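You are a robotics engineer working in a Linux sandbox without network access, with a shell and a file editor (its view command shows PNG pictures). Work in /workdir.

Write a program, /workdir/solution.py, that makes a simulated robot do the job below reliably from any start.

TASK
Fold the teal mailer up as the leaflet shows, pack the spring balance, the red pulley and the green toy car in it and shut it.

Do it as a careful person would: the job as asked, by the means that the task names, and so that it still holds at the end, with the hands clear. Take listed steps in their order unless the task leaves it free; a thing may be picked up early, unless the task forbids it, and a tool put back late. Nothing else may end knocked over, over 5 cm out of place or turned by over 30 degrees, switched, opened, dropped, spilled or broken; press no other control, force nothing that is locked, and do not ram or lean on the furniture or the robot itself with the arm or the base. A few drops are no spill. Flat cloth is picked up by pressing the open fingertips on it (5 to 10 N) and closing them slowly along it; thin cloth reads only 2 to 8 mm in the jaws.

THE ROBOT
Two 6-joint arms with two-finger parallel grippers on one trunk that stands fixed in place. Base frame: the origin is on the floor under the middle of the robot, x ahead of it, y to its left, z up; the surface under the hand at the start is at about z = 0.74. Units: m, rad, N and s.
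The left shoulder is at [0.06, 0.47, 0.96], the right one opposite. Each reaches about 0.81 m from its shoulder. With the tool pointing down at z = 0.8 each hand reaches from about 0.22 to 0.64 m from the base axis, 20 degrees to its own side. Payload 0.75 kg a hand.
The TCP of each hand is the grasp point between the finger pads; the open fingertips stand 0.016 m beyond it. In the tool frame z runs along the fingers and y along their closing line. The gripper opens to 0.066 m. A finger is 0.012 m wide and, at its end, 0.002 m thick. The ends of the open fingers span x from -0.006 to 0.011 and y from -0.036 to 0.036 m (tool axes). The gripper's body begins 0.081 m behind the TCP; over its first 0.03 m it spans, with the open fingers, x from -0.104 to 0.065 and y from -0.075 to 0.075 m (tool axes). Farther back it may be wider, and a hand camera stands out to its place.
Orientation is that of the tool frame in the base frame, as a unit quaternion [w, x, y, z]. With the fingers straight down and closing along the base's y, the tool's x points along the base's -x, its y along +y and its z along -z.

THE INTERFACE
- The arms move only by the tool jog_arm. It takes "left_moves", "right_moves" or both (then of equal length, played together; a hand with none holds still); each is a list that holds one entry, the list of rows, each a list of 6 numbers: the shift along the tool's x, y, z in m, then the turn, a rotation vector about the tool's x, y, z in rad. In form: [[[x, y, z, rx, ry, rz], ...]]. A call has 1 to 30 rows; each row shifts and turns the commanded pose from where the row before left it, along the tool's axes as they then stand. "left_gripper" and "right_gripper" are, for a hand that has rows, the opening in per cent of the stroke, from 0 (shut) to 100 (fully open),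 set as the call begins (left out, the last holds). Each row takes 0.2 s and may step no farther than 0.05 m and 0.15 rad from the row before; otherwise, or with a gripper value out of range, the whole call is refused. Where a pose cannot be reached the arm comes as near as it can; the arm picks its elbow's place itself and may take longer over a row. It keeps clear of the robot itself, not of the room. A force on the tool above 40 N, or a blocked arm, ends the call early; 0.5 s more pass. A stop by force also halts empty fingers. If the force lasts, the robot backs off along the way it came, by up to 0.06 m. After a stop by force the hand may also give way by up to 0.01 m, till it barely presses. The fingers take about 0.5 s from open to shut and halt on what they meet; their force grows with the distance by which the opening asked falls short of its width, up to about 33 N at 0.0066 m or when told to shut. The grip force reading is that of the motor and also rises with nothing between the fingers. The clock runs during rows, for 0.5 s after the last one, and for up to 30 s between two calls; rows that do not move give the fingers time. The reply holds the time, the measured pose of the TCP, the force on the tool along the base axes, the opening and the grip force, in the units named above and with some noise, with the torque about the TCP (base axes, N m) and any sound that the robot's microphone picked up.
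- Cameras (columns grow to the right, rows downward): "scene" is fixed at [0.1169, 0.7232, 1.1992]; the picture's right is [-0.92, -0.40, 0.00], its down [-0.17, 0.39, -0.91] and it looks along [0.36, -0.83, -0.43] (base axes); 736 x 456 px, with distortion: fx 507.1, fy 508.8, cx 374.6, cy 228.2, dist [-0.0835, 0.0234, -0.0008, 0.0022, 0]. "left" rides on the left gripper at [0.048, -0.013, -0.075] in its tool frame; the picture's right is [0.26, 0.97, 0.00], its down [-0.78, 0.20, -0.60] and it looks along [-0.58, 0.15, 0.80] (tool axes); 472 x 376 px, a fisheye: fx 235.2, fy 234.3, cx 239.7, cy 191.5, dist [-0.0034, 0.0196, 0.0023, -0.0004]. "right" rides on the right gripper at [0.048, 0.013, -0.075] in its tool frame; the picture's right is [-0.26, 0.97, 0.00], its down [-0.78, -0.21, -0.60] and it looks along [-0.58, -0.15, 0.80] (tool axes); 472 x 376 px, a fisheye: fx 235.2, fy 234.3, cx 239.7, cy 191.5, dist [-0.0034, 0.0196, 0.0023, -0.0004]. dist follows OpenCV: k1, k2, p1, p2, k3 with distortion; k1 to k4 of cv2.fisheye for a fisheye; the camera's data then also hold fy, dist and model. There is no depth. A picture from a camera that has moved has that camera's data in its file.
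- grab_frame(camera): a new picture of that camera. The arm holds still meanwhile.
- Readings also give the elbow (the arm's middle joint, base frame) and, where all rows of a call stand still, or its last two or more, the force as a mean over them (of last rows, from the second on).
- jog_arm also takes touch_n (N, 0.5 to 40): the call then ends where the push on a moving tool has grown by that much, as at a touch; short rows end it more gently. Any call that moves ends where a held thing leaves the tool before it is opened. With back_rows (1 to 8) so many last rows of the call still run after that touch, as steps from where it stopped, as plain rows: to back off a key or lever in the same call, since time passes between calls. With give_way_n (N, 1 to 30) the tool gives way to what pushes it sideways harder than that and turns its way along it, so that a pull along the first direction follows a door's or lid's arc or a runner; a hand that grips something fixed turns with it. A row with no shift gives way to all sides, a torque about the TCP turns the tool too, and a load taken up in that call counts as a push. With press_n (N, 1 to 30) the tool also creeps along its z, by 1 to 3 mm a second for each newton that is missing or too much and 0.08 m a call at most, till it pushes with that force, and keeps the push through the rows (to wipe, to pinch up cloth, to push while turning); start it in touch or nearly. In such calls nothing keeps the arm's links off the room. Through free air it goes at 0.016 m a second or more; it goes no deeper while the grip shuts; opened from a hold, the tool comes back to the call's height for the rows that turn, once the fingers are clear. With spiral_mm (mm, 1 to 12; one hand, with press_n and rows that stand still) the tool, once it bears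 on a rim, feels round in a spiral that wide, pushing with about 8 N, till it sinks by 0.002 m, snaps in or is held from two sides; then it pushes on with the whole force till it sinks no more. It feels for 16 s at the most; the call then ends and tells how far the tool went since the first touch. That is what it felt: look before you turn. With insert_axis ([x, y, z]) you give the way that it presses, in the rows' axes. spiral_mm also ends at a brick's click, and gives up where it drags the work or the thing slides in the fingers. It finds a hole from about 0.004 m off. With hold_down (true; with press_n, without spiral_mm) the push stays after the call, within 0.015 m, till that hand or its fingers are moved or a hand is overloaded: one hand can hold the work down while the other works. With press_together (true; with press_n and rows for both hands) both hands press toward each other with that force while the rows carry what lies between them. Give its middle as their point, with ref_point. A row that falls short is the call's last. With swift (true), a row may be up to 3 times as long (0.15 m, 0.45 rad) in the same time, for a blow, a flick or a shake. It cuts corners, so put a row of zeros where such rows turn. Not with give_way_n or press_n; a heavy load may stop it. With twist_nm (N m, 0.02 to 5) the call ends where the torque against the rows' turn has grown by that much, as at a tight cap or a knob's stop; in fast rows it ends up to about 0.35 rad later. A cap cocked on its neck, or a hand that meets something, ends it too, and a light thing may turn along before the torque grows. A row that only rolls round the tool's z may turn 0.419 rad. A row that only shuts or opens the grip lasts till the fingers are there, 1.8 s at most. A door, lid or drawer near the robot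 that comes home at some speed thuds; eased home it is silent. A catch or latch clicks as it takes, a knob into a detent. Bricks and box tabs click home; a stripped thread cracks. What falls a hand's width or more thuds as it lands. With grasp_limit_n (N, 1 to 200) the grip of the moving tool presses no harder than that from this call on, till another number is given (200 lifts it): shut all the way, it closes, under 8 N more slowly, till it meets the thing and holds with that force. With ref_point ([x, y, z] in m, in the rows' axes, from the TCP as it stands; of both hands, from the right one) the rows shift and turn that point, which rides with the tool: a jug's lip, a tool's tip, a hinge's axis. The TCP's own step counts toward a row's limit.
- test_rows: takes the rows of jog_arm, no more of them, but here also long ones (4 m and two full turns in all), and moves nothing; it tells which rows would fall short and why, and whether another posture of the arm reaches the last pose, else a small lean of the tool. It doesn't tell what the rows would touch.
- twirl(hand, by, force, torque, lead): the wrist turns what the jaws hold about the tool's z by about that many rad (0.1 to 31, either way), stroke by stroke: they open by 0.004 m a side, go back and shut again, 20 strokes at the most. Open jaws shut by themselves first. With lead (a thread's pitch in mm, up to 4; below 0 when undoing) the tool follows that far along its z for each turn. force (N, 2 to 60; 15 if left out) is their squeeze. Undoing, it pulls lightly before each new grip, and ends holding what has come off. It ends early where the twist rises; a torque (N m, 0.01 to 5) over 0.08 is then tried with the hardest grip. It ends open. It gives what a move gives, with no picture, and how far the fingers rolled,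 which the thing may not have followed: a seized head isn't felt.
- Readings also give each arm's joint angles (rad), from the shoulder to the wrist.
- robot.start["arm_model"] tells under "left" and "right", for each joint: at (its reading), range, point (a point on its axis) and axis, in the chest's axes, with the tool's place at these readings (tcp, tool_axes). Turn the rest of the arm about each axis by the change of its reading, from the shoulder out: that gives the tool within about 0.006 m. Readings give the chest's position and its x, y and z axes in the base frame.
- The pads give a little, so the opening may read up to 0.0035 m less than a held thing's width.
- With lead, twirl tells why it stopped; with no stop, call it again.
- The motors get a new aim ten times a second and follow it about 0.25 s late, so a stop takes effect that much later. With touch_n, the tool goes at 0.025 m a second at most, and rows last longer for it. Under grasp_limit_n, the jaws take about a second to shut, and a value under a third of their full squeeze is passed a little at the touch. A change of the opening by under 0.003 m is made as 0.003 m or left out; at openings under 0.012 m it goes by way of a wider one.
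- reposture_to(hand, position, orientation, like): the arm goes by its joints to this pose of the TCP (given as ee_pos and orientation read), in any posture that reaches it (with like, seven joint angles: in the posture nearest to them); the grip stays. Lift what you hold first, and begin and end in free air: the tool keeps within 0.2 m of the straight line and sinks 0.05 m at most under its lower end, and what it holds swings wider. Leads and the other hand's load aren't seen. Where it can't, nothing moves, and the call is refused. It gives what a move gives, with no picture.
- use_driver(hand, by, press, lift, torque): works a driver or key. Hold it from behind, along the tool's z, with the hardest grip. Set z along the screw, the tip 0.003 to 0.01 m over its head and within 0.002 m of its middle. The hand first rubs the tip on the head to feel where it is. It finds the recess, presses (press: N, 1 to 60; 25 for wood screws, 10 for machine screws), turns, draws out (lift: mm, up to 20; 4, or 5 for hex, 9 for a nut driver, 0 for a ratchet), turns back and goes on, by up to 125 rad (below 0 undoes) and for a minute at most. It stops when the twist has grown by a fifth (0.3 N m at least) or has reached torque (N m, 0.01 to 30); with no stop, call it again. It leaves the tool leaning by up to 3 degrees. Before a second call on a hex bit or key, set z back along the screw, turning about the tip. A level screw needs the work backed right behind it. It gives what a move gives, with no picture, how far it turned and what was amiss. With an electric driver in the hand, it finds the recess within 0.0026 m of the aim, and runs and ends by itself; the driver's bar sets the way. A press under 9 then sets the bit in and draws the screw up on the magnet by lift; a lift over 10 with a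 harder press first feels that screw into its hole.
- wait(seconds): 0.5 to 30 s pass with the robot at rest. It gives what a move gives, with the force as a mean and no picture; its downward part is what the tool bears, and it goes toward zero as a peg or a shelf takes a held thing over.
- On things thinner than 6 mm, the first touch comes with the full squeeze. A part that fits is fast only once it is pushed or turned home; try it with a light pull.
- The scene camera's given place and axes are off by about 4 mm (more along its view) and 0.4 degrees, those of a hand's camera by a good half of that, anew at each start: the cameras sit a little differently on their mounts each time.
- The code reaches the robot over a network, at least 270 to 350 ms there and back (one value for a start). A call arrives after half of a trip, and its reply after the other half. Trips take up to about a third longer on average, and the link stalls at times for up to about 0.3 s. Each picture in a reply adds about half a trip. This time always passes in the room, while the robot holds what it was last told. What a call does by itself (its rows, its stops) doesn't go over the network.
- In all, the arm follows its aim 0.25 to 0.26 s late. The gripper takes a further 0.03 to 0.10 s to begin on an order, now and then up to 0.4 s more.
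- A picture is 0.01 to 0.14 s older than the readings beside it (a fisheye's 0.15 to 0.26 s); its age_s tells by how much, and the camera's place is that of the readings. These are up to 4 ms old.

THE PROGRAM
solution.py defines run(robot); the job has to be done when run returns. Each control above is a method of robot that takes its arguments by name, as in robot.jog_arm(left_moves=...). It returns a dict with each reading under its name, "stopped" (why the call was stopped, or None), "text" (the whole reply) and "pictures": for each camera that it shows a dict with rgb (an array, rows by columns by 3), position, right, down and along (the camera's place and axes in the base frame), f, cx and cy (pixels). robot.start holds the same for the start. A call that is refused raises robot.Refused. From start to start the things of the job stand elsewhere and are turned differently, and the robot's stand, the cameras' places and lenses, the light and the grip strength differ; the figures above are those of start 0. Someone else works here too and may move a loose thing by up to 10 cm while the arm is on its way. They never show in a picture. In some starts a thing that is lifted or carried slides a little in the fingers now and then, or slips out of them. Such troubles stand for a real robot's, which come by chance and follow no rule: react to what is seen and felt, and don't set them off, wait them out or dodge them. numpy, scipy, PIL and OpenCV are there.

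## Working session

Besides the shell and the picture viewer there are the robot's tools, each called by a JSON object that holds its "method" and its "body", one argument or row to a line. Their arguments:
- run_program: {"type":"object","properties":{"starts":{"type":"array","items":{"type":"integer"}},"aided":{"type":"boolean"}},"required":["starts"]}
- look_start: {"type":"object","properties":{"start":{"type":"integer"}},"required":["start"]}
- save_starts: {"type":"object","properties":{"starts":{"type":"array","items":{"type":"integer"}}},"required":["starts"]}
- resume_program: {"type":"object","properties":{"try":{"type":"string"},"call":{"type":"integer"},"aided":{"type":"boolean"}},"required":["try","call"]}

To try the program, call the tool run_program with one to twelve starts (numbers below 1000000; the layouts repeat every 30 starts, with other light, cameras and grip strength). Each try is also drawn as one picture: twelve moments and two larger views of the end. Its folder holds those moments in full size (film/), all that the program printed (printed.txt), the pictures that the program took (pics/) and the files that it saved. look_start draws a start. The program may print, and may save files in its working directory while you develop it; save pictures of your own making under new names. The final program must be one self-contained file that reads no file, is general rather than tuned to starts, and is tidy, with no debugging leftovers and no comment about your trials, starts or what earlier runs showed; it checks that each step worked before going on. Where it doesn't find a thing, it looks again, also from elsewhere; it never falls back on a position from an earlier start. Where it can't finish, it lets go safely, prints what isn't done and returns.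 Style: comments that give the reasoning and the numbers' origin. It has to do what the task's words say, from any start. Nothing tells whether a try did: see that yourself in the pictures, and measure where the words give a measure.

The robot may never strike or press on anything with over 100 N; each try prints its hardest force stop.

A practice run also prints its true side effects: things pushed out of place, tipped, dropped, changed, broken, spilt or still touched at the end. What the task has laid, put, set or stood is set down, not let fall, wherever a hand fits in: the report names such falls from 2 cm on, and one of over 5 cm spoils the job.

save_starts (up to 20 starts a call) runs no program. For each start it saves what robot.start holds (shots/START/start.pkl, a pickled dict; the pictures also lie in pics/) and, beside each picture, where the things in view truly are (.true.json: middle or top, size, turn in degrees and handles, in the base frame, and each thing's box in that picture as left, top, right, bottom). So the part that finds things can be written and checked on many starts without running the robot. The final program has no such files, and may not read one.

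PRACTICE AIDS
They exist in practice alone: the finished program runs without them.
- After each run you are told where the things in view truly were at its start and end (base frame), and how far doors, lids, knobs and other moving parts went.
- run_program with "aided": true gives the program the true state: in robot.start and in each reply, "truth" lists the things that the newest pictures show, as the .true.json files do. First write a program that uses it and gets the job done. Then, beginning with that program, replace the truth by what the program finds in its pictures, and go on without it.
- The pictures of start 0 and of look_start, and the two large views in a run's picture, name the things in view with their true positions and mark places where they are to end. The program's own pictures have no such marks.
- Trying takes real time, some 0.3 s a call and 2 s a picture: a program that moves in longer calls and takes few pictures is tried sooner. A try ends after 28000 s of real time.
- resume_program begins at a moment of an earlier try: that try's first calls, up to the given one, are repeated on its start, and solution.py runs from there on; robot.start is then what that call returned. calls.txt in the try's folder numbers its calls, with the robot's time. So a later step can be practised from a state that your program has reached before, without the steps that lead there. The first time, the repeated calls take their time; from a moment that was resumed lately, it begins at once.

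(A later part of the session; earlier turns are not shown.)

```bash
cd /workdir; sed -n 1,430p final/p3.py
```

```text
# ==================================================================================================
# Keeping clear of things
# ==================================================================================================

def prism(near, far):
    """Points on the edges between two rectangles of the tool frame.

    Each is (x from, x to, y from, y to, depth behind the fingertips), in mm.
    """
    a, b = ([vec(r[i], r[j], 16 - r[4]) for i, j in ((0, 2), (1, 2), (1, 3), (0, 3))]
            for r in (near, far))
    edges = [*zip(a, b), *zip(a, a[1:] + a[:1]), *zip(b, b[1:] + b[:1])]
    points = [np.linspace(p, q, int(np.linalg.norm(p - q) / 16) + 2) for p, q in edges]
    return np.unique(np.vstack(points).round(), axis=0) / 1e3


# The gripper's shape, from its description and from pictures of it: a tapering finger; then the
# finger rail, the small camera, the large camera and the wrist; then the longest thing carried.
FINGER = np.vstack([prism((-3, 8, 0, 2, 0), (-24, 27, 5, 25, 60)),
                    prism((-24, 27, 5, 25, 60), (-20, 20, 6, 26, 92))])
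GRIPPER = np.vstack([prism((-22, 22, -76, 76, 92), (-22, 22, -76, 76, 122)),
                     prism((22, 65, -25, 25, 91), (22, 65, -25, 25, 111)),
                     prism((-102, -60, -22, 22, 112), (-114, -40, -22, 22, 160)),
                     prism((-36, 30, -22, 22, 122), (-35, 35, -35, 35, 235))])
CARRIED = prism((-65, 65, -15, 15, -8), (-65, 65, -15, 15, 16))
# The table, the robot's own stand and the strip where the leaflet stands, as boxes.
FURNITURE = [(np.eye(4), vec(-9, -9, -9), vec(9, 9, TABLE)),
             (np.eye(4), vec(-9, -9, 0), vec(.175, 9, .835)),
             (np.eye(4), vec(.61, -.1, 0), vec(9, 9, .98))]
MARGIN = .022       # covers the calibration's error and the arm's lag on a fast move


def shell(side, q, gap, loaded=False):
    """Points on hand and forearm."""
    T, elbow, wrist = links(side, q)
    finger, forearm = FINGER + (0, gap / 2e3, 0), np.linspace(wrist, elbow, 8)
    hand = np.vstack([finger, finger * (1, -1, 1), GRIPPER] + [CARRIED] * loaded)
    return np.vstack([apply(T, hand)] + [forearm + d for d in np.r_[np.eye(3), -np.eye(3)] * .035])


def card_boxes(rig):
    return [(inv(rig.mailer @ F), vec(*PANELS[name].outline.min(0), 0) / 1e3,
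             vec(*PANELS[name].outline.max(0), CARD) / 1e3)
            for name, F in frames(rig.angles).items()]


def distance_to(boxes, points):
    """Each point's distance to the nearest box, given as (into its frame, low, high corner)."""
    return np.min([np.linalg.norm(p - np.clip(p, low, high), axis=-1)
                   for T, low, high in boxes for p in [apply(T, points)]], 0)


def off_card(rig, side, T, gap):
    """How far a hand at T is from the walls and the lid; -1 if the arm cannot bend to get there."""
    q = joints(side, T)
    if q is None or q[2] < .3:
        return -1
    return distance_to(card_boxes(rig)[1:], shell(side, q, gap)).min()


def route(rig, side, T, gap, loaded):
    """A way to T that is straight in the joints, which avoids the wrist's singularity.

    Where it passes too near something, it is bent through poses above and beside its two ends.
    """
    ends = [rig.arms[side].goal, T]
    start, end = (joints(side, E) for E in ends)
    if start is None or end is None:
        raise Setback('out of reach')
    boxes = FURNITURE + card_boxes(rig)
    if rig.board is not None:       # 3 cm above it takes in the goods
        boxes.append((inv(rig.board), -vec(*BOARD_SIZE / 2e3, .03), vec(*BOARD_SIZE / 2e3, .03)))
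    other = rig.arms[OTHER[side]]
    other_arm = cKDTree(shell(other.side, joints(other.side, other.goal), other.gap))

    def clearance(postures):
        points = np.array([shell(side, q, gap, loaded) for q in postures])
        to_arm = other_arm.query(points, distance_upper_bound=.06)[0] - .02
        return np.minimum(to_arm, distance_to(boxes, points)).min(-1)

    def way(via):
        corners = [start] + [q for q in via if q is not None] + [end]
        # The weights are the joints' levers in decimetres, so the hand steps by about a centimetre.
        return [a + (b - a) * t for a, b in zip(corners, corners[1:])
                for t in steps(0, 1, .1 / (max(abs(b - a) * (4, 4, 3, 1.5, 2, 1)) + 1e-7))]

    def rate(via):
        clear = clearance(way(via))
        return (np.maximum(1 - clear / MARGIN, 0) ** 3).sum() + .015 * len(clear), clear.min(), via

    best, enough = rate([None, None]), min(MARGIN, *clearance([start, end])) - .003
    for i in (1, 0, 1):
        if best[1] > enough:
            break
        for u, v, z in itertools.product((0, -.04), (0, .06, .13, .2), (0, .05, .12)):
            q = joints(side, pose(p=rig.mailer[:3, :3] @ (u, LEFTWARD[side] * v, z)) @ ends[i])
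            if q is None or q[2] < .35 or (q < JOINT_LOW + .05).any() or (q > JOINT_HIGH - .05).any():
                continue
            via = [q if j == i else old for j, old in enumerate(best[2])]
            best = min(best, rate(via), key=lambda rated: rated[0])
    return [forward(side, q) for q in way(best[2])]


# ==================================================================================================
# A hand at the mailer
# ==================================================================================================

OUTER, INNER = 1, -1        # of two fingers that close along v


def tip_at(R, p, point=MIDDLE):
    """The pose with axes R that puts a point of the tool at p (mm)."""
    return pose(R, vec(*p) / 1e3 - R @ point)


def jaws(v, z, rise, gap=0, finger=0, u=-9, lean=None):
    """A hand that comes from its own side, closing across the side wall, one fingertip at (u, v, z).

    When steep it leans toward the front, else its large camera would land on the upright lid.
    """
    if lean is None:
        lean = np.interp(rise, (45, 80), (0, 21))
    c, s = cos_sin(rise)
    middle = vec(u, v, z) - finger * gap / 2 * vec(0, s, -c)
    return tip_at(aim(90, rise, (-1, 0, 0)) @ Ry(-lean), middle)


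class Hand:
    """One hand, addressed in the mailer's frame. All is written for the left hand and mirrored for
    the right one, so that v always points to the hand's own side."""

    def __init__(self, rig, side):
        self.rig, self.side, self.arm = rig, side, rig.arms[side]
        self.mirror = vec(1, LEFTWARD[side], 1)

    def own(self, panel):
        return f'{self.side} {panel}'

    def mirrored(self, T):
        return T * np.outer(vec(*self.mirror, 1), vec(*self.mirror, 1))

    def world(self, T):
        return self.rig.mailer @ self.mirrored(T)

    def local(self, T):
        return self.mirrored(inv(self.rig.mailer) @ T)

    def goal(self):
        return self.local(self.arm.goal)

    def work_with(self, point):
        self.arm.point = point * self.mirror

    def place(self):
        return apply(self.local(self.arm.true()), self.arm.point * self.mirror) * 1e3

    def error(self):
        return self.place() - apply(self.goal(), self.arm.point * self.mirror) * 1e3

    def upward_force(self):
        return self.arm.force[2]

    def go(self, poses=None, push=None, gap=None, **options):
        """Moves through one pose or a list (or stays), with a new push (N) and opening (mm)."""
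        rig, arm = self.rig, self.arm
        if poses is None:
            goals = [arm.goal]
        else:
            goals = [self.world(T) for T in (poses if isinstance(poses, list) else [poses])]
        if gap is not None:
            arm.opening = float(np.clip(gap, 0, OPEN))
            options[self.side + '_gripper'] = arm.opening / OPEN * 100
        if push is not None:
            options['push'] = {self.side: rig.mailer[:3, :3] @ (push * self.mirror)}
        if rig.move({self.side: goals}, **options):
            return
        # The robot stops when something leaves the jaws, also card that only slid through them.
        # That takes the weight off the holding hand, too.
        if rig.hold and rig.hold.side != self.side:
            Hand(rig, rig.hold.side).bear(rig.hold.force)
        if rig.load:
            raise Setback('it slipped out')
        nearest = np.argmin([apart(T, arm.goal)[0] for T in goals])
        rig.move({self.side: goals[nearest:]}, **options)

    def shift(self, u=0, v=0, z=0, **options):
        self.go(moved(self.goal(), u, v, z), **options)

    def travel(self, T, gap=None):
        """Goes a long way through free air."""
        self.arm.push = np.zeros(3)
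        width = self.arm.gap if gap is None else gap
        way = route(self.rig, self.side, self.world(T), width, bool(self.rig.load))
        self.go([self.local(W) for W in way], gap=gap, step=.045, turn=.14, free=True)
        if not self.arm.command_known:
            self.rig.anchor(self.side, self.arm.command)

    def arrive(self, poses, **options):
        """Goes the last bit through free air and gets there exactly."""
        self.go(poses, free=True, **options)
        self.rig.settle(self.side)

    def dwell(self, seconds):
        """Card creeps while it is held bent; after 30 s it takes no more set."""
        self.rig.call('wait', seconds=seconds)
        self.go()

    def touch(self, T, above):
        """Feels down for a surface expected at pose T; returns how far above T it was met (mm).

        The steps are worth about 4 N each at this posture, which stands out from the friction.
        """
        J = jacobian(self.side, self.arm.q, self.arm.point)[:, 2]
        step = np.clip(4e3 * (J * J / STIFFNESS).sum(), 1, 3)
        self.go(moved(T, z=above + step), step=.004)
        limit = max(self.upward_force() + 4, 6.5)
        for height in np.arange(above, -4 - 3 * step, -step):
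            self.go(moved(T, z=height))
            if self.upward_force() > limit:
                height += self.error()[2]
                self.arm.goal = self.arm.true()
                return height
        raise Setback('nothing under the fingertips')

    def bear(self, force):
        """Presses down. Joint friction can swallow part of the push, which is then made up."""
        self.arm.push = np.zeros(3)
        self.go(push=(0, 0, -force), rows=3, still=1)
        missing = force + 2 - self.upward_force()
        if missing > 4:
            self.go(push=(0, 0, -force - min(missing, force / 2)), rows=2, still=1)

    def pinch(self, T, clear):
        """Takes a free flap between the pads, coming along the fingers from `clear` mm away."""
        self.work_with(MIDDLE)
        self.travel(backed(T, clear), 50)
        self.arrive(T)
        self.go(gap=0, still=3)
        if self.arm.gap < 1:        # the 3 mm card reads about 2 mm
            raise Setback('the flap is not between the fingers')

    def unpinch(self, clear):
        self.go(gap=30, still=2)
        self.go(backed(self.goal(), clear))


# ==================================================================================================
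# Holding the mailer down
# ==================================================================================================
# Card slides on the table at about 0.3 of the load, and a crease takes 2 to 4 N to bend. So a hand
# that presses needs 10 to 15 N. Each way of holding returns its force.

@dataclass
class Hold:
    side: str
    how: object
    force: float


def press_on(hand, R, p, point, force, high):
    T = tip_at(R, p, point)
    hand.work_with(point)
    hand.travel(moved(T, 0, high * .3, high), 0)
    hand.arrive(moved(T, z=10))
    hand.touch(T, 2.5)
    hand.bear(force)
    return force


def hold_flap(hand):
    """On the flat side flap, out of the way of the front and back wall."""
    return press_on(hand, aim(90, 60), (0, 160, CARD), vec(.009, 0, TIP), 15, 70)


def hold_floor(hand):
    """Inside on the floor. Far to the left the right arm does not reach the middle, and may stay
    nearer to its own side as long as the ears there are not folded in."""
    v = 15
    if hand.side == 'right' and hand.rig.angles['right back ear'] < 20:
        v = np.interp(hand.rig.mailer[1, 3], (.09, .2), (15, 58))
    return press_on(hand, aim(100, 58, (0, 0, 1)), (-16, v, CARD), vec(-.004, 0, TIP), 15, 90)


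def hold_ridge(hand):
    """On top of a rolled side wall. At 50 degrees the finger rail is 12 mm clear of the tuck."""
    return press_on(hand, aim(90, 50, (-1, 0, 0)), (-5, 84, 64), MIDDLE, 10, 40)


WALL_GRIP = jaws(84.8, 46, 90, u=-20, lean=34)


def hold_wall(hand):
    """Grips a rolled side wall, which also keeps the box from turning."""
    hand.work_with(MIDDLE)
    hand.travel(moved(WALL_GRIP, -20, 0, 55), 36)
    hand.arrive(WALL_GRIP)
    hand.go(gap=0, still=3)
    if hand.arm.gap < 4:        # the double wall is 10 mm thick
        raise Setback('the wall is not between the fingers')
    hand.go(push=(0, 0, -5), rows=2, still=1)
    return 5


def release(rig):
    """Takes the holding hand off the mailer."""
    if not rig.hold:
        return
    hand, how, rig.hold = Hand(rig, rig.hold.side), rig.hold.how, None
    hand.go(push=(0, 0, 0), rows=2)
    if how is hold_wall:
        hand.go(gap=36, still=2)
        hand.shift(-20, 0, 60)
        return
    hand.shift(z=7, rows=2)
    if how is hold_ridge:       # shut fingertips can wedge on the ridge and would lift the box
        hand.go(gap=12, still=2)
    hand.go(backed(hand.goal(), -80 / hand.goal()[2, 2]))


# ==================================================================================================
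# Moving the mailer on the table
# ==================================================================================================

SLIDING = 5     # N on a fingertip: its pad holds at about 1 of the load, the card slides at 0.3


def haul(rig, sides):
    """The arms give 3 mm a newton sideways, so push is added till the fingertips have arrived."""
    arms = [rig.arms[side] for side in sides]
    for _ in range(4):
        lag = {a.side: (apply(a.goal, a.point) - apply(a.true(), a.point)) * (1e3, 1e3, 0)
               for a in arms}
        if max(map(np.linalg.norm, lag.values())) < 3:
            break
        rig.move({a.side: [a.goal] for a in arms}, rows=2, still=1,
                 push={a.side: a.push + np.clip(.3 * lag[a.side], -2, 2) for a in arms})


def drag(hand, target):
    """Slides the mailer with the hand that presses on its floor. One fingertip cannot turn it."""
    rig = hand.rig
    way = target[:3, 3] - rig.mailer[:3, 3]
    pull = rig.mailer[:3, :3].T @ unit(way) * hand.mirror * SLIDING / 3
    hand.go(push=(0, 0, -SLIDING), rows=2)
    hand.go(hand.local(pose(p=way) @ hand.arm.goal), push=pull - (0, 0, SLIDING),
            step=.008, still=1)
    haul(rig, [hand.side])
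    rig.mailer = pose(p=way) @ rig.mailer
    release(rig)


def straighten(hand, target):
    """Slides and turns the box with the hand that grips its wall."""
    rig = hand.rig
    hand.go(push=(0, 0, 0), rows=2)
    grip = inv(rig.mailer) @ hand.arm.goal
    hand.go([hand.local(between(rig.mailer, target, t) @ grip) for t in steps(0, 1, .2)],
            step=.008, turn=.05, still=2)
    rig.mailer = target
    release(rig)


# Where fingertips may press the blank, as (u, v): the farther apart, the better they turn it.
PRESS_SPOTS = ((0, 180), (0, 125), (35, 60), (85, 108), (165, 60))


def turn_blank(rig, target, spots):
    """Slides and turns the blank under the shut fingertips of both hands."""
    hands, point, start = [Hand(rig, side) for side in SIDES], vec(.009, 0, TIP), rig.mailer
    axes, spot = {}, {}
    for hand in hands:
        hand.work_with(point)
        axes[hand.side] = hand.mirrored(pose(aim(90, 65)))[:3, :3]
        # Nearer than x = 0.275 the finger rail would meet the robot's stand.
        options = [vec(u, v, CARD) * hand.mirror / 1e3 for u, v in spots]
        spot[hand.side] = next((p for p in options if min(apply(start, p)[0], apply(target, p)[0])
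                                > .275), options[-1])

    def poses(places, z=0):
        return {side: [tip_at(axes[side], apply(M, spot[side]) * 1e3 + (0, 0, z), point)
                       for M in places] for side in SIDES}

    for hand in hands:
        hand.travel(hand.local(poses([start], 70)[hand.side][0]), 0)
    rig.move(poses([start], 10), free=True)
    rig.settle(*SIDES)
    for hand in hands:
        hand.touch(hand.local(poses([start])[hand.side][0]), 2.5)
        axes[hand.side], spot[hand.side] = hand.arm.goal[:3, :3], apply(inv(start) @ hand.arm.goal, point)
        hand.bear(SLIDING)
    down, pull = vec(0, 0, -SLIDING), {}
    for side in SIDES:
        way = apply(target, spot[side]) - apply(start, spot[side])
        pull[side] = way / (np.linalg.norm(way) + .004) * SLIDING / 3 + down
    rig.move(poses([between(start, target, t) for t in steps(0, 1, .2)]), pull, step=.008, still=2)
    haul(rig, SIDES)
    rig.mailer = target
    rig.move(poses([target]), dict.fromkeys(SIDES, down))
    rig.move(poses([target], 8), dict.fromkeys(SIDES, (0, 0, 0)), rows=3)
    rig.move(poses([target], 60), free=True)


# ==================================================================================================
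# Front wall, back wall and ears
# ==================================================================================================

def lift_edge(hand, u, hinge, length, top, force, held_at, seconds=0):
    """Bends up a flap that lies flat, so that a finger fits under it. False if the edge slid off.

    The flap reaches from its crease at v = hinge outward by `length`. One pad pushes on its cut
    edge toward the holding hand and carries it up by friction, which holds to about `top` degrees.
    """
    hand.work_with(MIDDLE + (0, OPEN / 2e3, 0))
    inward, table = unit((held_at[0] - u, held_at[1] - hinge - length, 0)) * force, 0

    def tip(radius, angle=0, up=0):
        c, s = cos_sin(angle)
        return jaws(hinge + radius * c, table + up + radius * s, 75, OPEN, OUTER, u, 0)

    hand.travel(tip(length + 5, 0, 60), OPEN)
    for out in (5, 10):
        hand.arrive(tip(length + out, 0, 10))
        felt = hand.touch(tip(length + out), 4)
        if felt < CARD + .4:        # else the tip stands on the card
            break
    hand.arm.table, table = felt - .5, felt + .3
    for _ in range(3):      # the tip must slide on the table; where it sticks, it goes a bit higher
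        hand.go(tip(length - 1), push=inward - (0, 0, 1), rows=3, still=1)
        if hand.place()[1] < hinge + length + 2.5 or hand.upward_force() < 10:
            break
```

```bash
cd /workdir; sed -n 431,830p final/p3.py
```

```text
        table += .7
    hinge += np.clip(hand.place()[1] - hinge - length, -6, 3)       # the edge is where it is felt
    hand.go(tip(length, 0, 6), push=inward, rows=4)
    hand.go([tip(length, a) for a in steps(np.degrees(6 / length), top, np.degrees(3 / length))],
            push=inward * .7 - (0, 0, 1.5))
    kept = hand.error()[1] > -6     # with nothing to push against, the hand swings in
    if seconds:
        hand.dwell(seconds)
    hand.go(tip(length + 2, top), push=(0, 0, 0), rows=2)
    hand.go(tip(length + 20, top * .6))
    return kept


def ear_pinch(end, wall, rise, up=36, out=10):
    """Pads on the ear of the back (end = 1) or front wall, `up` along it and `out` from its root.

    Near the table the hand cannot lie in the wall's plane, so the ear is bent into the hand's.
    """
    name, ear = WALL[end], f'left {WALL[end]} ear'
    z = aim(90, rise)[:, 2]
    _, along_wall, off_wall = frames({name: wall})[name][:3, :3].T @ z
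    F = frames({name: wall, ear: np.degrees(np.arctan2(-off_wall, -along_wall))})[ear]
    R = np.array([np.cross(F[:3, 2], z), F[:3, 2], z]).T
    if (R[:, 0] @ F[:3, 0] > 0) != (end > 0):       # this roll suits the wall's whole swing
        R = R * (-1, -1, 1)
    return tip_at(R, on_card(F, end * (54 + up), 85 + out))


def raise_wall(hand, end):
    """Takes the wall by its lifted ear and holds it at 143 degrees, from where it returns to 84.

    Farther than that the ear's corner would meet the side flap.
    """
    def swing(start, stop):
        return [ear_pinch(end, a, np.interp(a, (0, 50), (42, 35))) for a in steps(start, stop, 4)]

    hand.work_with(MIDDLE)
    angle, table = hand.rig.angles[WALL[end]], hand.arm.table
    if angle < 12:      # still flat: the lower finger slides in under the ear
        angle, under = 0, moved(ear_pinch(end, 0, 42, 33, 28), z=1 + table)
        hand.travel(moved(under, 0, 30, 35), 45)
        hand.arrive(moved(under, v=30))
        hand.go(under, step=.006)
        hand.go(gap=10, still=2)
        hand.go(moved(ear_pinch(end, 0, 42), z=table), step=.006)
    else:
        hand.travel(backed(swing(angle, angle)[0], 70), 45)
        hand.arrive(swing(angle, angle)[0], step=.012)
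    hand.go(gap=0, still=2)
    if hand.arm.gap < 1:
        raise Setback('the ear is not between the fingers')
    for start, stop, force in ((0, 40, 2.5), (40, 90, 2.5), (90, 143, 2)):
        if stop > angle:
            hand.go(swing(max(start, angle), stop), push=(-force * end, 0, 0))
    hand.dwell(30)
    hand.go(swing(143, 90), push=(0, 0, 0))
    hand.go(gap=53, still=2)        # wide, and then out on the level, so that no finger hooks it
    hand.shift(v=60)


def fold_ear(hand, end):
    """Sweeps an ear in with shut fingertips and holds it at 150 degrees; it returns to about 87."""
    name, ear = WALL[end], f'left {WALL[end]} ear'
    # At the back the finger rail stands upright, to pass the lid's wing, and comes within 2 cm of
    # the table. Where the board has forced the mailer far to the left, the hand stays steeper.
    cramped = np.interp(hand.rig.bench[1, 3], (.16, BENCH_Y_MOST), (0, 8)) * (hand.side == 'right')

    def sweep(angle, wall=84):
        # The tip sinks toward the floor as it goes in, to stay under the wall, which leans inward.
        up = np.interp(angle, (20, 70, 130), (33, 25, 13))
        tip = on_card(frames({name: wall, ear: angle})[ear], end * (54 + up), 121, -5.5)
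        extra = np.interp(angle, (-20, 45), (6, 0))
        if end > 0:
            azimuth = np.interp(angle, (0, 90, 170), (75, 90, 105 + cramped / 2))
            return tip_at(aim(azimuth, 37 + max(extra, cramped)) @ Rz(-90), tip)
        return tip_at(aim(np.interp(angle, (90, 170), (80, 70)), 40 + extra) @ Rz(-135), tip)

    hand.work_with(MIDDLE)
    behind = moved(sweep(-20, hand.rig.angles[name]), 11 if end > 0 else -17)
    hand.travel(moved(behind, 0, 40, 30), 0)
    hand.arrive(behind)
    for start, stop in ((-10, 90), (90, 140), (140, 150)):
        hand.go([sweep(a) for a in steps(start, stop, 9)])
    hand.dwell(20)
    hand.go([sweep(a) for a in steps(150, 75, 10)])
    hand.shift(0, 60, 50)


def square_walls(hand):
    """Folding the ears leaves front and back wall leaning out, and so the ears too high for the side
    walls to roll over. Both are pushed just past upright, the back one by the lid's wing."""
    def front(u, z=48):
        return jaws(62, z, 72, u=u, lean=14)

    def back(u, v=104, z=128):
        return jaws(v, z, 38, u=u, lean=0)

    hand.work_with(MIDDLE)
    hand.travel(front(-98, 85), 0)
    hand.arrive(front(-98))
    hand.go(front(-59), step=.008, still=2)
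    hand.go(front(-90), step=.008)
    hand.go(front(-90, 90))
    behind = 84 + 128 * np.tan(np.radians(90 - hand.rig.angles['back']))
    hand.travel(back(behind, 155, 150))
    hand.arrive(back(behind))
    hand.go(back(51), step=.008, still=2)
    hand.go(back(98), step=.008)
    hand.go(back(98, 160, 150))


# ==================================================================================================
# Side walls
# ==================================================================================================

def on_outer(outer, up, off=0):
    """(v, z) of a point `up` mm along the outer wall and `off` mm outside its middle."""
    return vec(88.2, CARD / 2) + up * cos_sin(outer) + off * cos_sin(outer - 90)


def on_inner(outer, top, inner, along):
    """(v, z) of a point on the inner wall's outside, `along` mm from its crease."""
    total = outer + top + inner
    return (on_outer(outer, 59.1) + 6.8 * cos_sin(outer + top) + along * cos_sin(total)
            + CARD / 2 * cos_sin(total - 90))


def raise_side(hand):
    """Scoops up the side flap with one finger and bends it over the ears.

    The crease with the greatest load takes all the bending: the bottom one till the outer wall
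    meets the ears, then the top one. Let go, the flap stands as an open L.
    """
    def finger(p, rise):
        return jaws(*p, rise, 56, OUTER)

    hand.work_with(MIDDLE)
    low = 4.5 + hand.arm.table
    hand.travel(finger((222, 40), 58), 56)
    hand.arrive(finger((217, low), 58))
    hand.go()
    hand.go([finger((202, low), 54), finger((172, low + 4), 50)], step=.008)
    if hand.error()[1] > 14:
        raise Setback('the finger met the edge of the flap')
    for outer, rise in ((25, 48), (50, 48), (70, 50), (90, 52)):
        hand.go(finger(on_inner(outer, 3, 15, 15), rise), step=.008)
    for top, rise in ((20, 52), (40, 54), (60, 56), (80, 58), (95, 60)):
        hand.go(finger(on_inner(91, top, 15, 15), rise), step=.005)
    hand.dwell(5)
    hand.go([finger(on_inner(outer, top, 15, 15), 56)
             for outer, top in ((88, 60), (65, 45), (40, 40))], step=.008)
    hand.shift(v=25)


def roll_over(hand):
    """The inner finger carries the open L over the ears, and the closing jaws turn it down."""
    def finger(outer, bend, rise, gap, out=0):
        top = min(bend - 10, 92)        # the top crease takes the first right angle
        return jaws(*on_inner(outer, top, bend - top, 41) + (out, 0), rise, gap, INNER)

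    hand.travel(finger(45, 57, 62, 56, 55), 56)
    hand.go(finger(45, 57, 62, 56, 12), free=True)
    for stage in ((50, 60, 65), (70, 72, 70), (83, 85, 72), (85, 105, 74)):
        hand.go(finger(*stage, 56), step=.006)
    for stage in ((87, 120, 77, 52), (89, 135, 82, 42), (90, 150, 87, 33)):
        hand.go(finger(*stage), gap=stage[-1], push=(0, 0, -3), rows=3)
    hand.go(jaws(79, hand.place()[2], 90), gap=22, push=(0, 0, 0), rows=3)


def curl_over(hand):
    """For a flap that has been rolled and has sprung out again, and so is curled too tightly for
    roll_over: the outer finger stands the wall up, then the inner one turns the curl down."""
    def finger(outer, off=2):
        return jaws(*on_outer(outer, 42, off), min(outer - 4, 50), OPEN, OUTER)

    start = min(hand.rig.angles[hand.own('outer')], 70)
    hand.travel(moved(finger(start - 4, 8), v=40), OPEN)
    hand.go(finger(start - 4, 8), free=True)
    for outer in steps(start, 90, 18):
        hand.go(finger(outer), push=(0, -2.5, 0), step=.006)
    for top, inner, rise in ((47, 64, 50), (58, 70, 58), (70, 76, 68), (82, 82, 80)):
        tip = on_inner(90, top, inner, 17)
        gap = (90 - tip[0]) / cos_sin(rise)[1]      # keeps the outer finger on the wall's outside
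        hand.go(jaws(*tip, rise, gap, INNER), gap=gap, push=(0, -2.5, -2), rows=3, still=1)
    hand.go(jaws(81, 45, 90), gap=20, push=(0, 0, 0), rows=2)


def roll_side(hand):
    """Rolls the raised flap into a double wall and draws its tabs down into the floor's slots."""
    rig, clicks = hand.rig, hand.rig.clicks
    hand.work_with(MIDDLE)
    curled = rig.angles[hand.own('top')] + rig.angles[hand.own('inner')] >= 85
    (curl_over if curled else roll_over)(hand)
    # The grip sets the wall's thickness, and with that whether the tabs stand over their slots.
    for grip in (13, 17, 10, 20):
        hand.go(jaws(83.5, 29, 90))
        # The tabs scrape across the floor, so the hand lifts a little while it squeezes.
        hand.go(jaws(84.5, 31, 90), gap=0, push=(0, 0, 2), rows=3, still=2)
        if hand.arm.gap > 11:
            hand.go(push=(0, 0, 7), rows=2, still=2)
        if hand.arm.gap > 11:       # the finished wall is 10 mm thick
            raise Setback('the wall does not close')
        hand.go(push=(0, 0, 0), still=3, grasp_limit_n=grip)
        hand.arm.goal = hand.arm.true()
        for force in range(12, 37, 4):      # in steps, so that the pads do not shoot down the wall
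            hand.go(push=(0, 0, -force), rows=2, still=1)
            if rig.clicks > clicks or hand.error()[2] < -7 or hand.upward_force() > 30:
                break
        hand.arm.goal = hand.arm.true()
        hand.go(push=(0, 0, 0), rows=2)
        hand.go(gap=20, still=2, grasp_limit_n=200)
        if rig.clicks > clicks:
            break
    hand.go(jaws(84.5, 30, 90), gap=36, still=1)
    hand.shift(z=80)


def press_ridge(hand, forces):
    """Presses a rolled wall home from above."""
    def ridge(z):
        return tip_at(aim(180, 76, (0, 1, 0)), (-8, 82.5, z))

    hand.work_with(MIDDLE)
    hand.travel(ridge(100), 0)
    hand.arrive(ridge(72))
    hand.go(ridge(63), step=.004)
    for force in forces:
        hand.go(push=(0, 0, -force), rows=2, still=1)
    hand.go(push=(0, 0, 0), rows=2)
    hand.shift(z=50)


# ==================================================================================================
# Tuck, wings and lid
# ==================================================================================================
# The lid has no catch. It stays shut because the tuck springs against the front wall, so the tuck
# must never be bent much past 115 degrees, and so rests at 54. It is bent on to enter the box only
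# while the lid goes down, starting from nearly upright.

POISED = {'lid': 13, 'tuck': 54}
LID_SPRING = 35     # degrees by which the lid returns from wherever it has been bent to


def on_lid(lid, along, behind=0):
    return on_card(frames({'back': 90, 'lid': lid})['lid'], 113 + along, 0, -behind)


def fold_tuck(hand, lid_to=None):
    """Takes the tuck by its end and sets its crease; before that, if asked, the lid's as well."""
    lid, tuck = hand.rig.angles['lid'], hand.rig.angles['tuck']
    # The hand comes aslant from beyond the tuck's free edge, unless that hangs down into the box.
    skew = cos_sin(np.interp(lid + tuck, (110, 165), (25, -20)))

    def grip(lid, tuck):
        F = frames({'back': 90, 'lid': lid, 'tuck': tuck})['tuck']
        return tip_at(tool_axes(-F[:3, :3] @ (skew[1], skew[0], 0), F[:3, 0]), on_card(F, 241.7, 60))

    hand.pinch(grip(lid, tuck), 60)
    if lid_to is not None and abs(lid - lid_to) > 5:
        past = lid_to + LID_SPRING * np.sign(lid_to - lid)
        hand.go([grip(a, tuck) for a in (*steps(lid, past, 6), *steps(past, lid_to, 7))])
        lid = lid_to
    past = 110 if tuck < 68 else 20
    hand.go([grip(lid, a) for a in steps(tuck, past, 6)])
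    hand.go([grip(lid, a) for a in steps(past, 57.5, 7)])
    hand.unpinch(60)


def fold_wing(hand):
    """Carries the wing to 80 degrees, as far as the hand gets round. It returns to about 44."""
    def grip(wing):
        F = frames({'back': 88, 'left wing': wing})['left wing']
        c, s = cos_sin(58)
        return tip_at(tool_axes(-F[:3, :3] @ (s, c, 0), -F[:3, 0]), on_card(F, 178, 115.7))

    start = hand.rig.angles[hand.own('wing')]
    hand.pinch(grip(start), 50)
    hand.go([grip(a) for a in steps(start, 80, 6)])
    hand.dwell(10)
    hand.go([grip(a) for a in steps(80, 45, 7)])
    hand.unpinch(45)


def crease_wing(hand):
    """Straddles the lid's edge and squeezes the wing almost flat on the lid. It returns to about 92,
    which passes inside the side wall."""
    def astride(u, v):
        return tip_at(aim(90, 20), (u, v, 118))

    def front_finger_on(wing):      # 35 mm out on the wing, with the jaws 50 mm open
        c, s = cos_sin(wing)
        return astride(52.5 - 35 * s + 2 * c + 25, 76.7 + 35 * c + 2 * s)

    start = hand.rig.angles[hand.own('wing')] - 12
    hand.work_with(MIDDLE)
    hand.travel(moved(front_finger_on(start), v=50), 50)
    hand.arrive(moved(front_finger_on(start), v=8))
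    for wing in steps(start + 5, 140, 19):
        hand.go([front_finger_on(wing - 9), front_finger_on(wing)],
                push=-1.5 * vec(*cos_sin(wing), 0), step=.006)
    hand.go(astride(52, 48), gap=30, push=(0, 0, 0), rows=3)
    hand.go(astride(52, 48), gap=18, rows=3, still=2)
    if abs(hand.error()[:2]).max() < 10:        # else the wing is not in the jaws
        hand.dwell(30)
    hand.go(astride(45, 55), gap=46, rows=3, still=1)
    hand.go(astride(45, 135))


def lean_lid(hand):
    """Bends the lid back to rest at -30 degrees, which makes room for the hand that packs."""
    def fingers(lid, off=0):
        return tip_at(aim(163, np.interp(lid, (-60, 0), (55, 40))),
                      on_lid(lid, 82, -5 - off) - (0, 5, 0))

    hand.work_with(MIDDLE)
    hand.travel(backed(fingers(0, 25), 50), 0)
    hand.go(fingers(0, 25), free=True)
    for start, stop in ((10, -25), (-25, -50), (-50, -68)):
        hand.go([fingers(a) for a in steps(start, stop, 5)], push=(1, 0, -.5))
    hand.go([fingers(a) for a in steps(-68, -25, 8)], push=(0, 0, 0))
    hand.go(backed(hand.goal(), 70))


def swing_lid(hand):
    """Pushes the leaning lid forward from behind, near the holding hand so that the box stays put."""
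    def fingers(lid, off=0):
        # While the lid leans back, only its upper edge can be reached from above.
        tip = on_lid(lid, 88, 4) if lid > 0 else on_lid(lid, 106) + (9, 0, -17)
        return tip_at(aim(90, 65, (0, 1, 0)), tip + (off, -20, 0))

    first = hand.rig.angles['lid'] - 7
    hand.work_with(MIDDLE)
    hand.travel(moved(fingers(first, 20), 0, 30, 65), 0)
    hand.go(fingers(first, 20), free=True)
    for start, stop in ((first, 0), (0, 30), (30, 50)):
        hand.go([fingers(a) for a in steps(start, stop, 5)], push=(-1, 0, -1))
    hand.go([fingers(a) for a in steps(50, 0, 8)], push=(0, 0, 0))
    hand.shift(15, 20, 60)


def lid_jaws(rear, tilt, gap, v=0, lean=5):
    """Jaws that close along u, the rear fingertip at `rear`, the wrist `tilt` toward the front."""
    return tip_at(Ry(-tilt) @ aim(90, 90 - lean, (0, 1, 0)),
                  rear + (0, v, 0) - gap / 2 * Ry(-tilt)[:, 0])


def lid_press(lid, tilt):
    """The rear fingertip on the lid; the front one hangs free beyond the front wall."""
    return lid_jaws(on_lid(lid, 72), tilt, 56)


def tuck_in(hand):
    """Takes lid and tuck in a fork from above, bends the tuck under and leads it into the box.

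    With the lid upright the fork's push goes into the table and does not shift the box.
    """
    def fork(lid, tuck, slack=0):
        """Pose and opening with the front fingertip on the tuck and the rear one behind the lid."""
        tilt = np.interp(lid, (-20, 10, 70), (-10, 5, 28))
        front = on_card(frames({'back': 90, 'lid': lid, 'tuck': tuck})['tuck'], 247.7, 0, 0)
        across, normal = Ry(-tilt)[:, 0], on_lid(lid, 0, 1) - on_lid(lid, 0)
        gap = (on_lid(lid, 0) - front) @ normal / (across @ normal) + slack
        return lid_jaws(front + across * gap, tilt, gap, -5, 12), gap

    start = hand.rig.angles['lid']
    T, gap = fork(start, hand.rig.angles['tuck'], 12)
    hand.work_with(MIDDLE)
    hand.travel(backed(T, 50), gap)
    hand.arrive(backed(T, 6))
    for tuck, slack in ((75, 9), (95, 7), (107, 4), (117, 0)):
        T, gap = fork(start, tuck, slack)
        hand.go(T, gap=gap, push=(0, 0, -2), rows=3)
        if hand.error()[2] > 7:     # a tuck that bends holds the hand up by 3 mm at most
            raise Setback('the fingers have missed the tuck')
    for lid in (*steps(start, 52, 12), 58, 64, 70):
        T, gap = fork(lid, 117)
        hand.go(T, gap=gap, push=(-.5, 0, -2), rows=3)
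    hand.go(lid_press(72, 10), gap=56, push=(0, 0, -1), rows=3)


def press_lid(hand):
    """Presses the lid home and holds it there, so that its crease takes what set it can."""
    for lid, tilt in ((78, 0), (84, -8), (90, -12)):
        hand.go(lid_press(lid, tilt), rows=2)
    for force in (3, 6, 10):
        hand.go(push=(0, 0, -force), rows=2, still=1)
    hand.rig.call('wait', seconds=30)
    hand.go(push=(0, 0, 0), rows=2)
    hand.shift(z=12, step=.003)
    hand.shift(z=60, step=.01)
```

```bash
cd /workdir; sed -n 1,330p final/p4.py
```

```text
# ==================================================================================================
# Looking, and getting over setbacks
# ==================================================================================================

LOOKOUT = tip_at(aim(90, 68), (15, 140, 230))       # from here a hand camera sees the whole mailer


def to_lookout(hand, u=0, v=0, z=0):
    """Brings the hand, open, to its lookout, or as near to that as the arm gets unstretched."""
    for out in range(v, v + 200, 10):
        T = moved(LOOKOUT, u, out, z)
        q = joints(hand.side, hand.world(T))
        if q is not None and q[2] > .45:
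            break
    distance, opening = apart(hand.goal(), T)[0], hand.arm.opening
    if distance > .012:     # near the card, shut fingers stay shut on the way
        hand.travel(T, OPEN if distance < .03 or opening > OPEN / 2 else opening)
    if hand.arm.opening < OPEN:
        hand.go(gap=OPEN, still=1)


def look_at(hand, target, nearest):
    """Takes a picture of a point from above, from as near and as steeply as the card allows."""
    for rise, distance in itertools.product((80, 68, 55), np.arange(nearest, .36, .04)):
        # The camera looks inward past the fingers; its clear view lies 15 degrees off the tool's z.
        R = aim(200, rise) @ Ry(15)
        T = pose(R, target - aim(200, rise)[:, 2] * distance - R @ (.048, 0, -.075))
        if off_card(hand.rig, hand.side, T, OPEN) > .03:
            hand.travel(hand.local(T), OPEN)
            break
    return hand.rig.look(hand.side)


def observe(rig, *outcomes):
    """Measures the mailer's pose and creases anew. `outcomes` are the angles it may now have."""
    outcomes = outcomes or ({},)
    hands = [Hand(rig, side) for side in SIDES if not (rig.hold and rig.hold.side == side)]

    def fits(views, M):
        return [fit_mailer(views, M, rig.angles, outcome, rig.known) for outcome in outcomes]

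    def best(views, candidates):
        fit = max(candidates, key=lambda candidate: merit(views, *candidate))
        return fit, (support(views, *fit) > .5).mean()

    # A true fit finds over 80 per cent of its edges. With less, the mailer may have been moved.
    for elsewhere in ((0, 0, 0), (-20, 40, 40)):
        for hand in hands:
            to_lookout(hand, *elsewhere)
        pictures = [rig.look(camera) for camera in [hand.side for hand in hands] + ['scene']]
        views = [View(picture, rig.camera_pose(picture)) for picture in pictures]
        fit, seen = best(views, fits(views, rig.mailer))
        if seen < .78:
            M = search_widely(views, rig.mailer, fit[1])
            fit, seen = best(views, [fit] + fits(views, M))
        if seen >= .78:
            break
    if seen < .5:
        raise Stuck('the mailer cannot be made out')
    rig.mailer, rig.angles = fit


def take_hold(hand, how):
    """Holds the mailer down. Holding can shift it a little, so it is measured afterwards."""
    rig = hand.rig
    if rig.hold and (rig.hold.side, rig.hold.how) == (hand.side, how):
        return
    if rig.hold:
        release(rig)
        observe(rig)
    before = rig.mailer
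    rig.hold = Hold(hand.side, how, how(hand))
    observe(rig)
    if apart(before, rig.mailer)[0] > .015:
        raise Setback('the mailer has shifted')


def recover(rig):
    """After a setback: frees what is pinched, draws back along the fingers and lets the box go."""
    for side in SIDES:
        hand, arm = Hand(rig, side), rig.arms[side]
        arm.push, arm.goal = np.zeros(3), arm.true()
        if (rig.hold and rig.hold.side == side) or hand.place()[2] > 200:
            continue
        pinching = arm.opening < OPEN / 2 and arm.gap > 1 and not rig.load
        try:
            hand.shift(z=2, gap=arm.gap + 25 if pinching else None, still=2, grasp_limit_n=200)
            hand.go(moved(backed(hand.goal(), 45), z=10), step=.012)
        except Setback as setback:
            print(f'The {side} hand could not draw back all the way: {setback}')
    release(rig)


def recentre(rig, strictly=False):
    """Brings the mailer back to where both arms can work on it, if it has wandered off."""
    for _ in range(3):
        distance, angle = apart(rig.mailer, rig.bench)
        flat = max(rig.angles['left outer'], rig.angles['right outer']) < 8
        straight = np.degrees(angle) < (5 if strictly else 8) or not (flat or rig.locked)
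        if distance < (.012 if strictly else .025) and straight:
            return
        if rig.locked:
            hand = max((Hand(rig, side) for side in rig.locked),
                       key=lambda h: joints(h.side, h.world(WALL_GRIP)) is not None)
            take_hold(hand, hold_wall)
            straighten(hand, rig.bench)
        elif flat:
            release(rig)
            turn_blank(rig, rig.bench, PRESS_SPOTS[:1])
        else:
            take_hold(Hand(rig, 'left'), hold_floor)
            drag(Hand(rig, 'left'), rig.bench)
        observe(rig)


def work(what, done, action, holder, *outcomes, tries=3, last=False):
    """Repeats action(attempt) till done(angles), with the holder (hand, way to hold) in place.

    `last` says that this hold is not needed afterwards, so both hands can look at the result.
    """
    rig, upset = holder[0].rig, False
    for attempt in range(tries):
        if done(rig.angles):
            return
        if attempt:
            print(f'Once more: {what}')
        try:
            recentre(rig, upset)
            take_hold(*holder)
            action(attempt)
            if last:
                release(rig)
        except Setback as setback:
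            print(f'Setback ({what}): {setback}')
            upset = True
            recover(rig)
        observe(rig, *outcomes)
    if not done(rig.angles):
        raise Stuck(f'could not {what}')


# ==================================================================================================
# Getting ready
# ==================================================================================================

# Both arms reach all round a mailer at x = 0.345, clear of the robot's stand and of the leaflet.
# It lies as far to the left of y = 0.07 as the board requires and the right arm's reach allows.
BENCH_X, BENCH_Y_LEAST, BENCH_Y_MOST = .345, .07, .21
# Room that the right hand sweeps: from u, to u, out to v. The first number is how far in from the
# board's rim an obstacle must lie to count: at 0 the board itself, at 25 only the goods on it.
ROOM_FLAT = ((0, -65, 20, 253), (0, -65, 100, 233), (0, -120, 220, 150),
             (25, -65, 30, 275), (25, -95, 150, 262))
ROOM_RAISED = ((0, -70, 70, 122), (25, -70, 70, 145))
# Poses for the calibration: x and y from the blank's middle, z, lean of the fingers and roll. The
# far ones are safe with an uncalibrated arm; the near ones span the postures of the work.
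FAR = ((.02, .06, .98, (0, .3), 0), (.04, .02, .9, (-.2, .45), -.6), (.02, 0, .86, (-.1, .7), .3))
NEAR = ((.05, 0, .93, (-.3, .45), 0), (.07, .04, .85, (-.3, .15), -1.2),
        (.04, -.02, .84, (-.1, .8), -.2), (.08, 0, .86, (-.3, .7), 1.), (.11, 0, .86, (-.5, .5), 0))


def choose_bench(rig, room):
    corners = vec((1, 1), (1, -1), (-1, -1), (-1, 1))
    y = BENCH_Y_LEAST
    for inset, u_from, u_to, v in room:
        outline = np.c_[corners * (BOARD_SIZE / 2 - inset) / 1e3, np.zeros(4)]
        rim = apply(rig.board, np.linspace(outline, np.roll(outline, 1, 0), 60).reshape(-1, 3))
        u = (rim[:, 0] - BENCH_X) * 1e3
        y = np.max(rim[(u > u_from) & (u < u_to), 1] + v / 1e3, initial=y)
    # Far to the left, a slight turn brings the back ear nearer to the right shoulder.
    yaw = np.interp(y, (.16, BENCH_Y_MOST), (0, -3))
    rig.bench = pose(Rz(yaw), (BENCH_X, min(y, BENCH_Y_MOST), TABLE))


def parked(rig, side):
    s = LEFTWARD[side]
    return pose(tool_axes((0, -.3 * s, -1), (-1, 0, 0)),
                (.35, np.clip(rig.mailer[1, 3] + .27 * s, -.3, .42), .97))


def sweep_to(rig, side, T):
    rig.move({side: [T]}, step=.045, turn=.14, free=True)


def survey(rig, side, stations, middle):
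    """Sights the blank from each station, drawn toward the shoulder where the arm is too short."""
    s = LEFTWARD[side]
    for x, y, z, lean, roll in stations:
        T = pose(tool_axes((lean[0], -s * lean[1], -1), (-np.cos(roll), -s * np.sin(roll), 0)),
                 (middle[0] + x, middle[1] + y * s, z))
        for _ in range(40):
            q = joints(side, T)
            if q is not None and q[2] > .55 and q[1] < 1.1:
                break
            T[:2, 3] += unit((shoulder(side) - T[:3, 3])[:2]) * .01
        sweep_to(rig, side, T)
        add_sighting(rig, rig.look(side))
    sweep_to(rig, side, parked(rig, side))


def see_board(hand):
    """Looks over the right part of the table till the whole board is in view."""
    rig, least = hand.rig, np.inf
    for spot in ((.44, -.26), (.44, -.08), (.5, -.42), (.3, -.35)):
        target = vec(*spot, TABLE + BOARD_TOP)
        for _ in range(3):
            picture = look_at(hand, target, .32)
            found = find_board(picture, rig.camera_pose(picture))
            if found is None:
                break
            target = found[0][:3, 3]
            if found[1] < least:
                rig.board, least = found
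            if least < 12:
                return
    if rig.board is None:
        raise Stuck('the board with the goods is not to be seen')


def look_round(rig, left, right):
    """Finds blank and board, and calibrates the arms."""
    if not rig.places:
        for camera in ('left', 'scene', 'right'):
            add_sighting(rig, Picture(rig, rig.robot.start, camera))
    for side, arm in rig.arms.items():
        rig.anchor(side, forward(side, joints(side, parked(rig, side)) - arm.offsets))
        arm.goal = arm.true()
    for side, y in (('left', .1), ('right', -.15), ('left', .35)):
        if not rig.places:
            survey(rig, side, FAR[:1], (.36, y))
    if not rig.places:
        raise Stuck('the mailer is not to be seen')
    for side in SIDES:
        survey(rig, side, FAR, rig.mailer[:2, 3])
    see_board(right)
    choose_bench(rig, ROOM_FLAT)
    sweep_to(rig, 'right', parked(rig, 'right'))
    for side in SIDES:
        survey(rig, side, NEAR, rig.bench[:2, 3])
        if sum(s.picture.camera == side for s in rig.sightings) < 4:
            raise Setback(f'the {side} hand has seen too little of the blank')


def lay_out(rig, left, right):
    """Brings the blank to the bench. It is sighted anew before each push and after it."""
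    for _ in range(5):
        for hand in (left, right):
            to_lookout(hand)
        rig.places.append(rig.mailer)
        seen = [add_sighting(rig, rig.look(camera)) for camera in (*SIDES, 'scene')]
        if not any(seen):
            survey(rig, 'left', FAR, rig.mailer[:2, 3])
            continue
        distance, angle = apart(rig.mailer, rig.bench)
        if distance < .008 and np.degrees(angle) < 3.5:
            return
        turn_blank(rig, rig.bench, PRESS_SPOTS)
    raise Setback('the blank does not come to its place')


# ==================================================================================================
# Folding
# ==================================================================================================

def fold_walls(rig, left, right):
    holder = (right, hold_flap)
    for end, wall in WALL.items():
        ear = f'left {wall} ear'

        def lift_and_raise(attempt):
            if attempt and rig.angles[wall] < 12:       # the finger did not get under the ear
                rig.angles[ear] = 0.
            work(f'lift the {ear}', lambda a: a[wall] >= 12 or a[ear] > 8,
                 lambda i: lift_edge(left, 78 * end, 85, 49, 36, 8 + i, (0, -150)),
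                 holder, {ear: 16}, tries=5)
            take_hold(*holder)
            raise_wall(left, end)

        work(f'raise the {wall} wall', lambda a: a[wall] > 72, lift_and_raise,
             holder, {wall: 84, ear: -6}, tries=4, last=end < 0)


def fold_ears(rig, left, right):
    for hand, other, end in ((left, right, -1), (left, right, 1), (right, left, 1), (right, left, -1)):
        ear = hand.own(WALL[end] + ' ear')
        work(f'fold the {ear} in', lambda a: a[ear] > 76, lambda i: fold_ear(hand, end),
             (other, hold_floor), {ear: 87, WALL[end]: 77}, last=hand is left and end > 0)


def fold_side(rig, hand, other):
    if hand.side in rig.locked:
        return
    outer, top, inner = strips = [hand.own(strip) for strip in STRIPS]
    holder, kept_edge = (other, hold_floor), True

    def square():
        work('square the walls', lambda a: min(a['front'], a['back']) > 81,
             lambda i: square_walls(hand), holder, {'front': 83, 'back': 83})

    def lift(attempt):
        nonlocal kept_edge
        kept_edge = lift_edge(hand, -20, 151, 61, 38, 8 + attempt, (0, 0), seconds=3)

    def lifted(angles):     # a small lift hardly shows from above, so it must also have been felt
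        return kept_edge and on_card(frames(angles)[inner], 0, 212 * hand.mirror[1], 0)[2] > 8

    def lift_and_raise(attempt):
        if attempt and rig.angles[outer] < 8:
            rig.angles.update(dict.fromkeys(strips, 0.))
        for name in strips:
            rig.known.pop(name, None)
        work(f'lift the {hand.side} flap', lifted, lift, holder, {inner: 13}, tries=5)
        take_hold(*holder)
        raise_side(hand)

    def roll(attempt):
        square()
        take_hold(*holder)
        if rig.angles[outer] < 82:
            roll_side(hand)
        press_ridge(hand, (10, 16, 22) if rig.clicks > clicks or not attempt else (16, 22, 27))

    square()
    work(f'raise the {hand.side} wall', lambda a: a[outer] > 28 and a[top] + a[inner] > 38,
         lift_and_raise, holder, {outer: 42, top: 44, inner: 13}, tries=4)
    choose_bench(rig, ROOM_RAISED)      # with the right flap up, less room is needed
    clicks = rig.clicks
    square_parts = dict.fromkeys(strips + [hand.own('front ear'), hand.own('back ear')], 90.)
    work(f'roll the {hand.side} wall', lambda a: a[outer] > 82 and rig.clicks > clicks, roll, holder,
         {**square_parts, 'front': 88, 'back': 88}, {outer: 52, top: 48, inner: 60},
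         tries=4, last=True)
```

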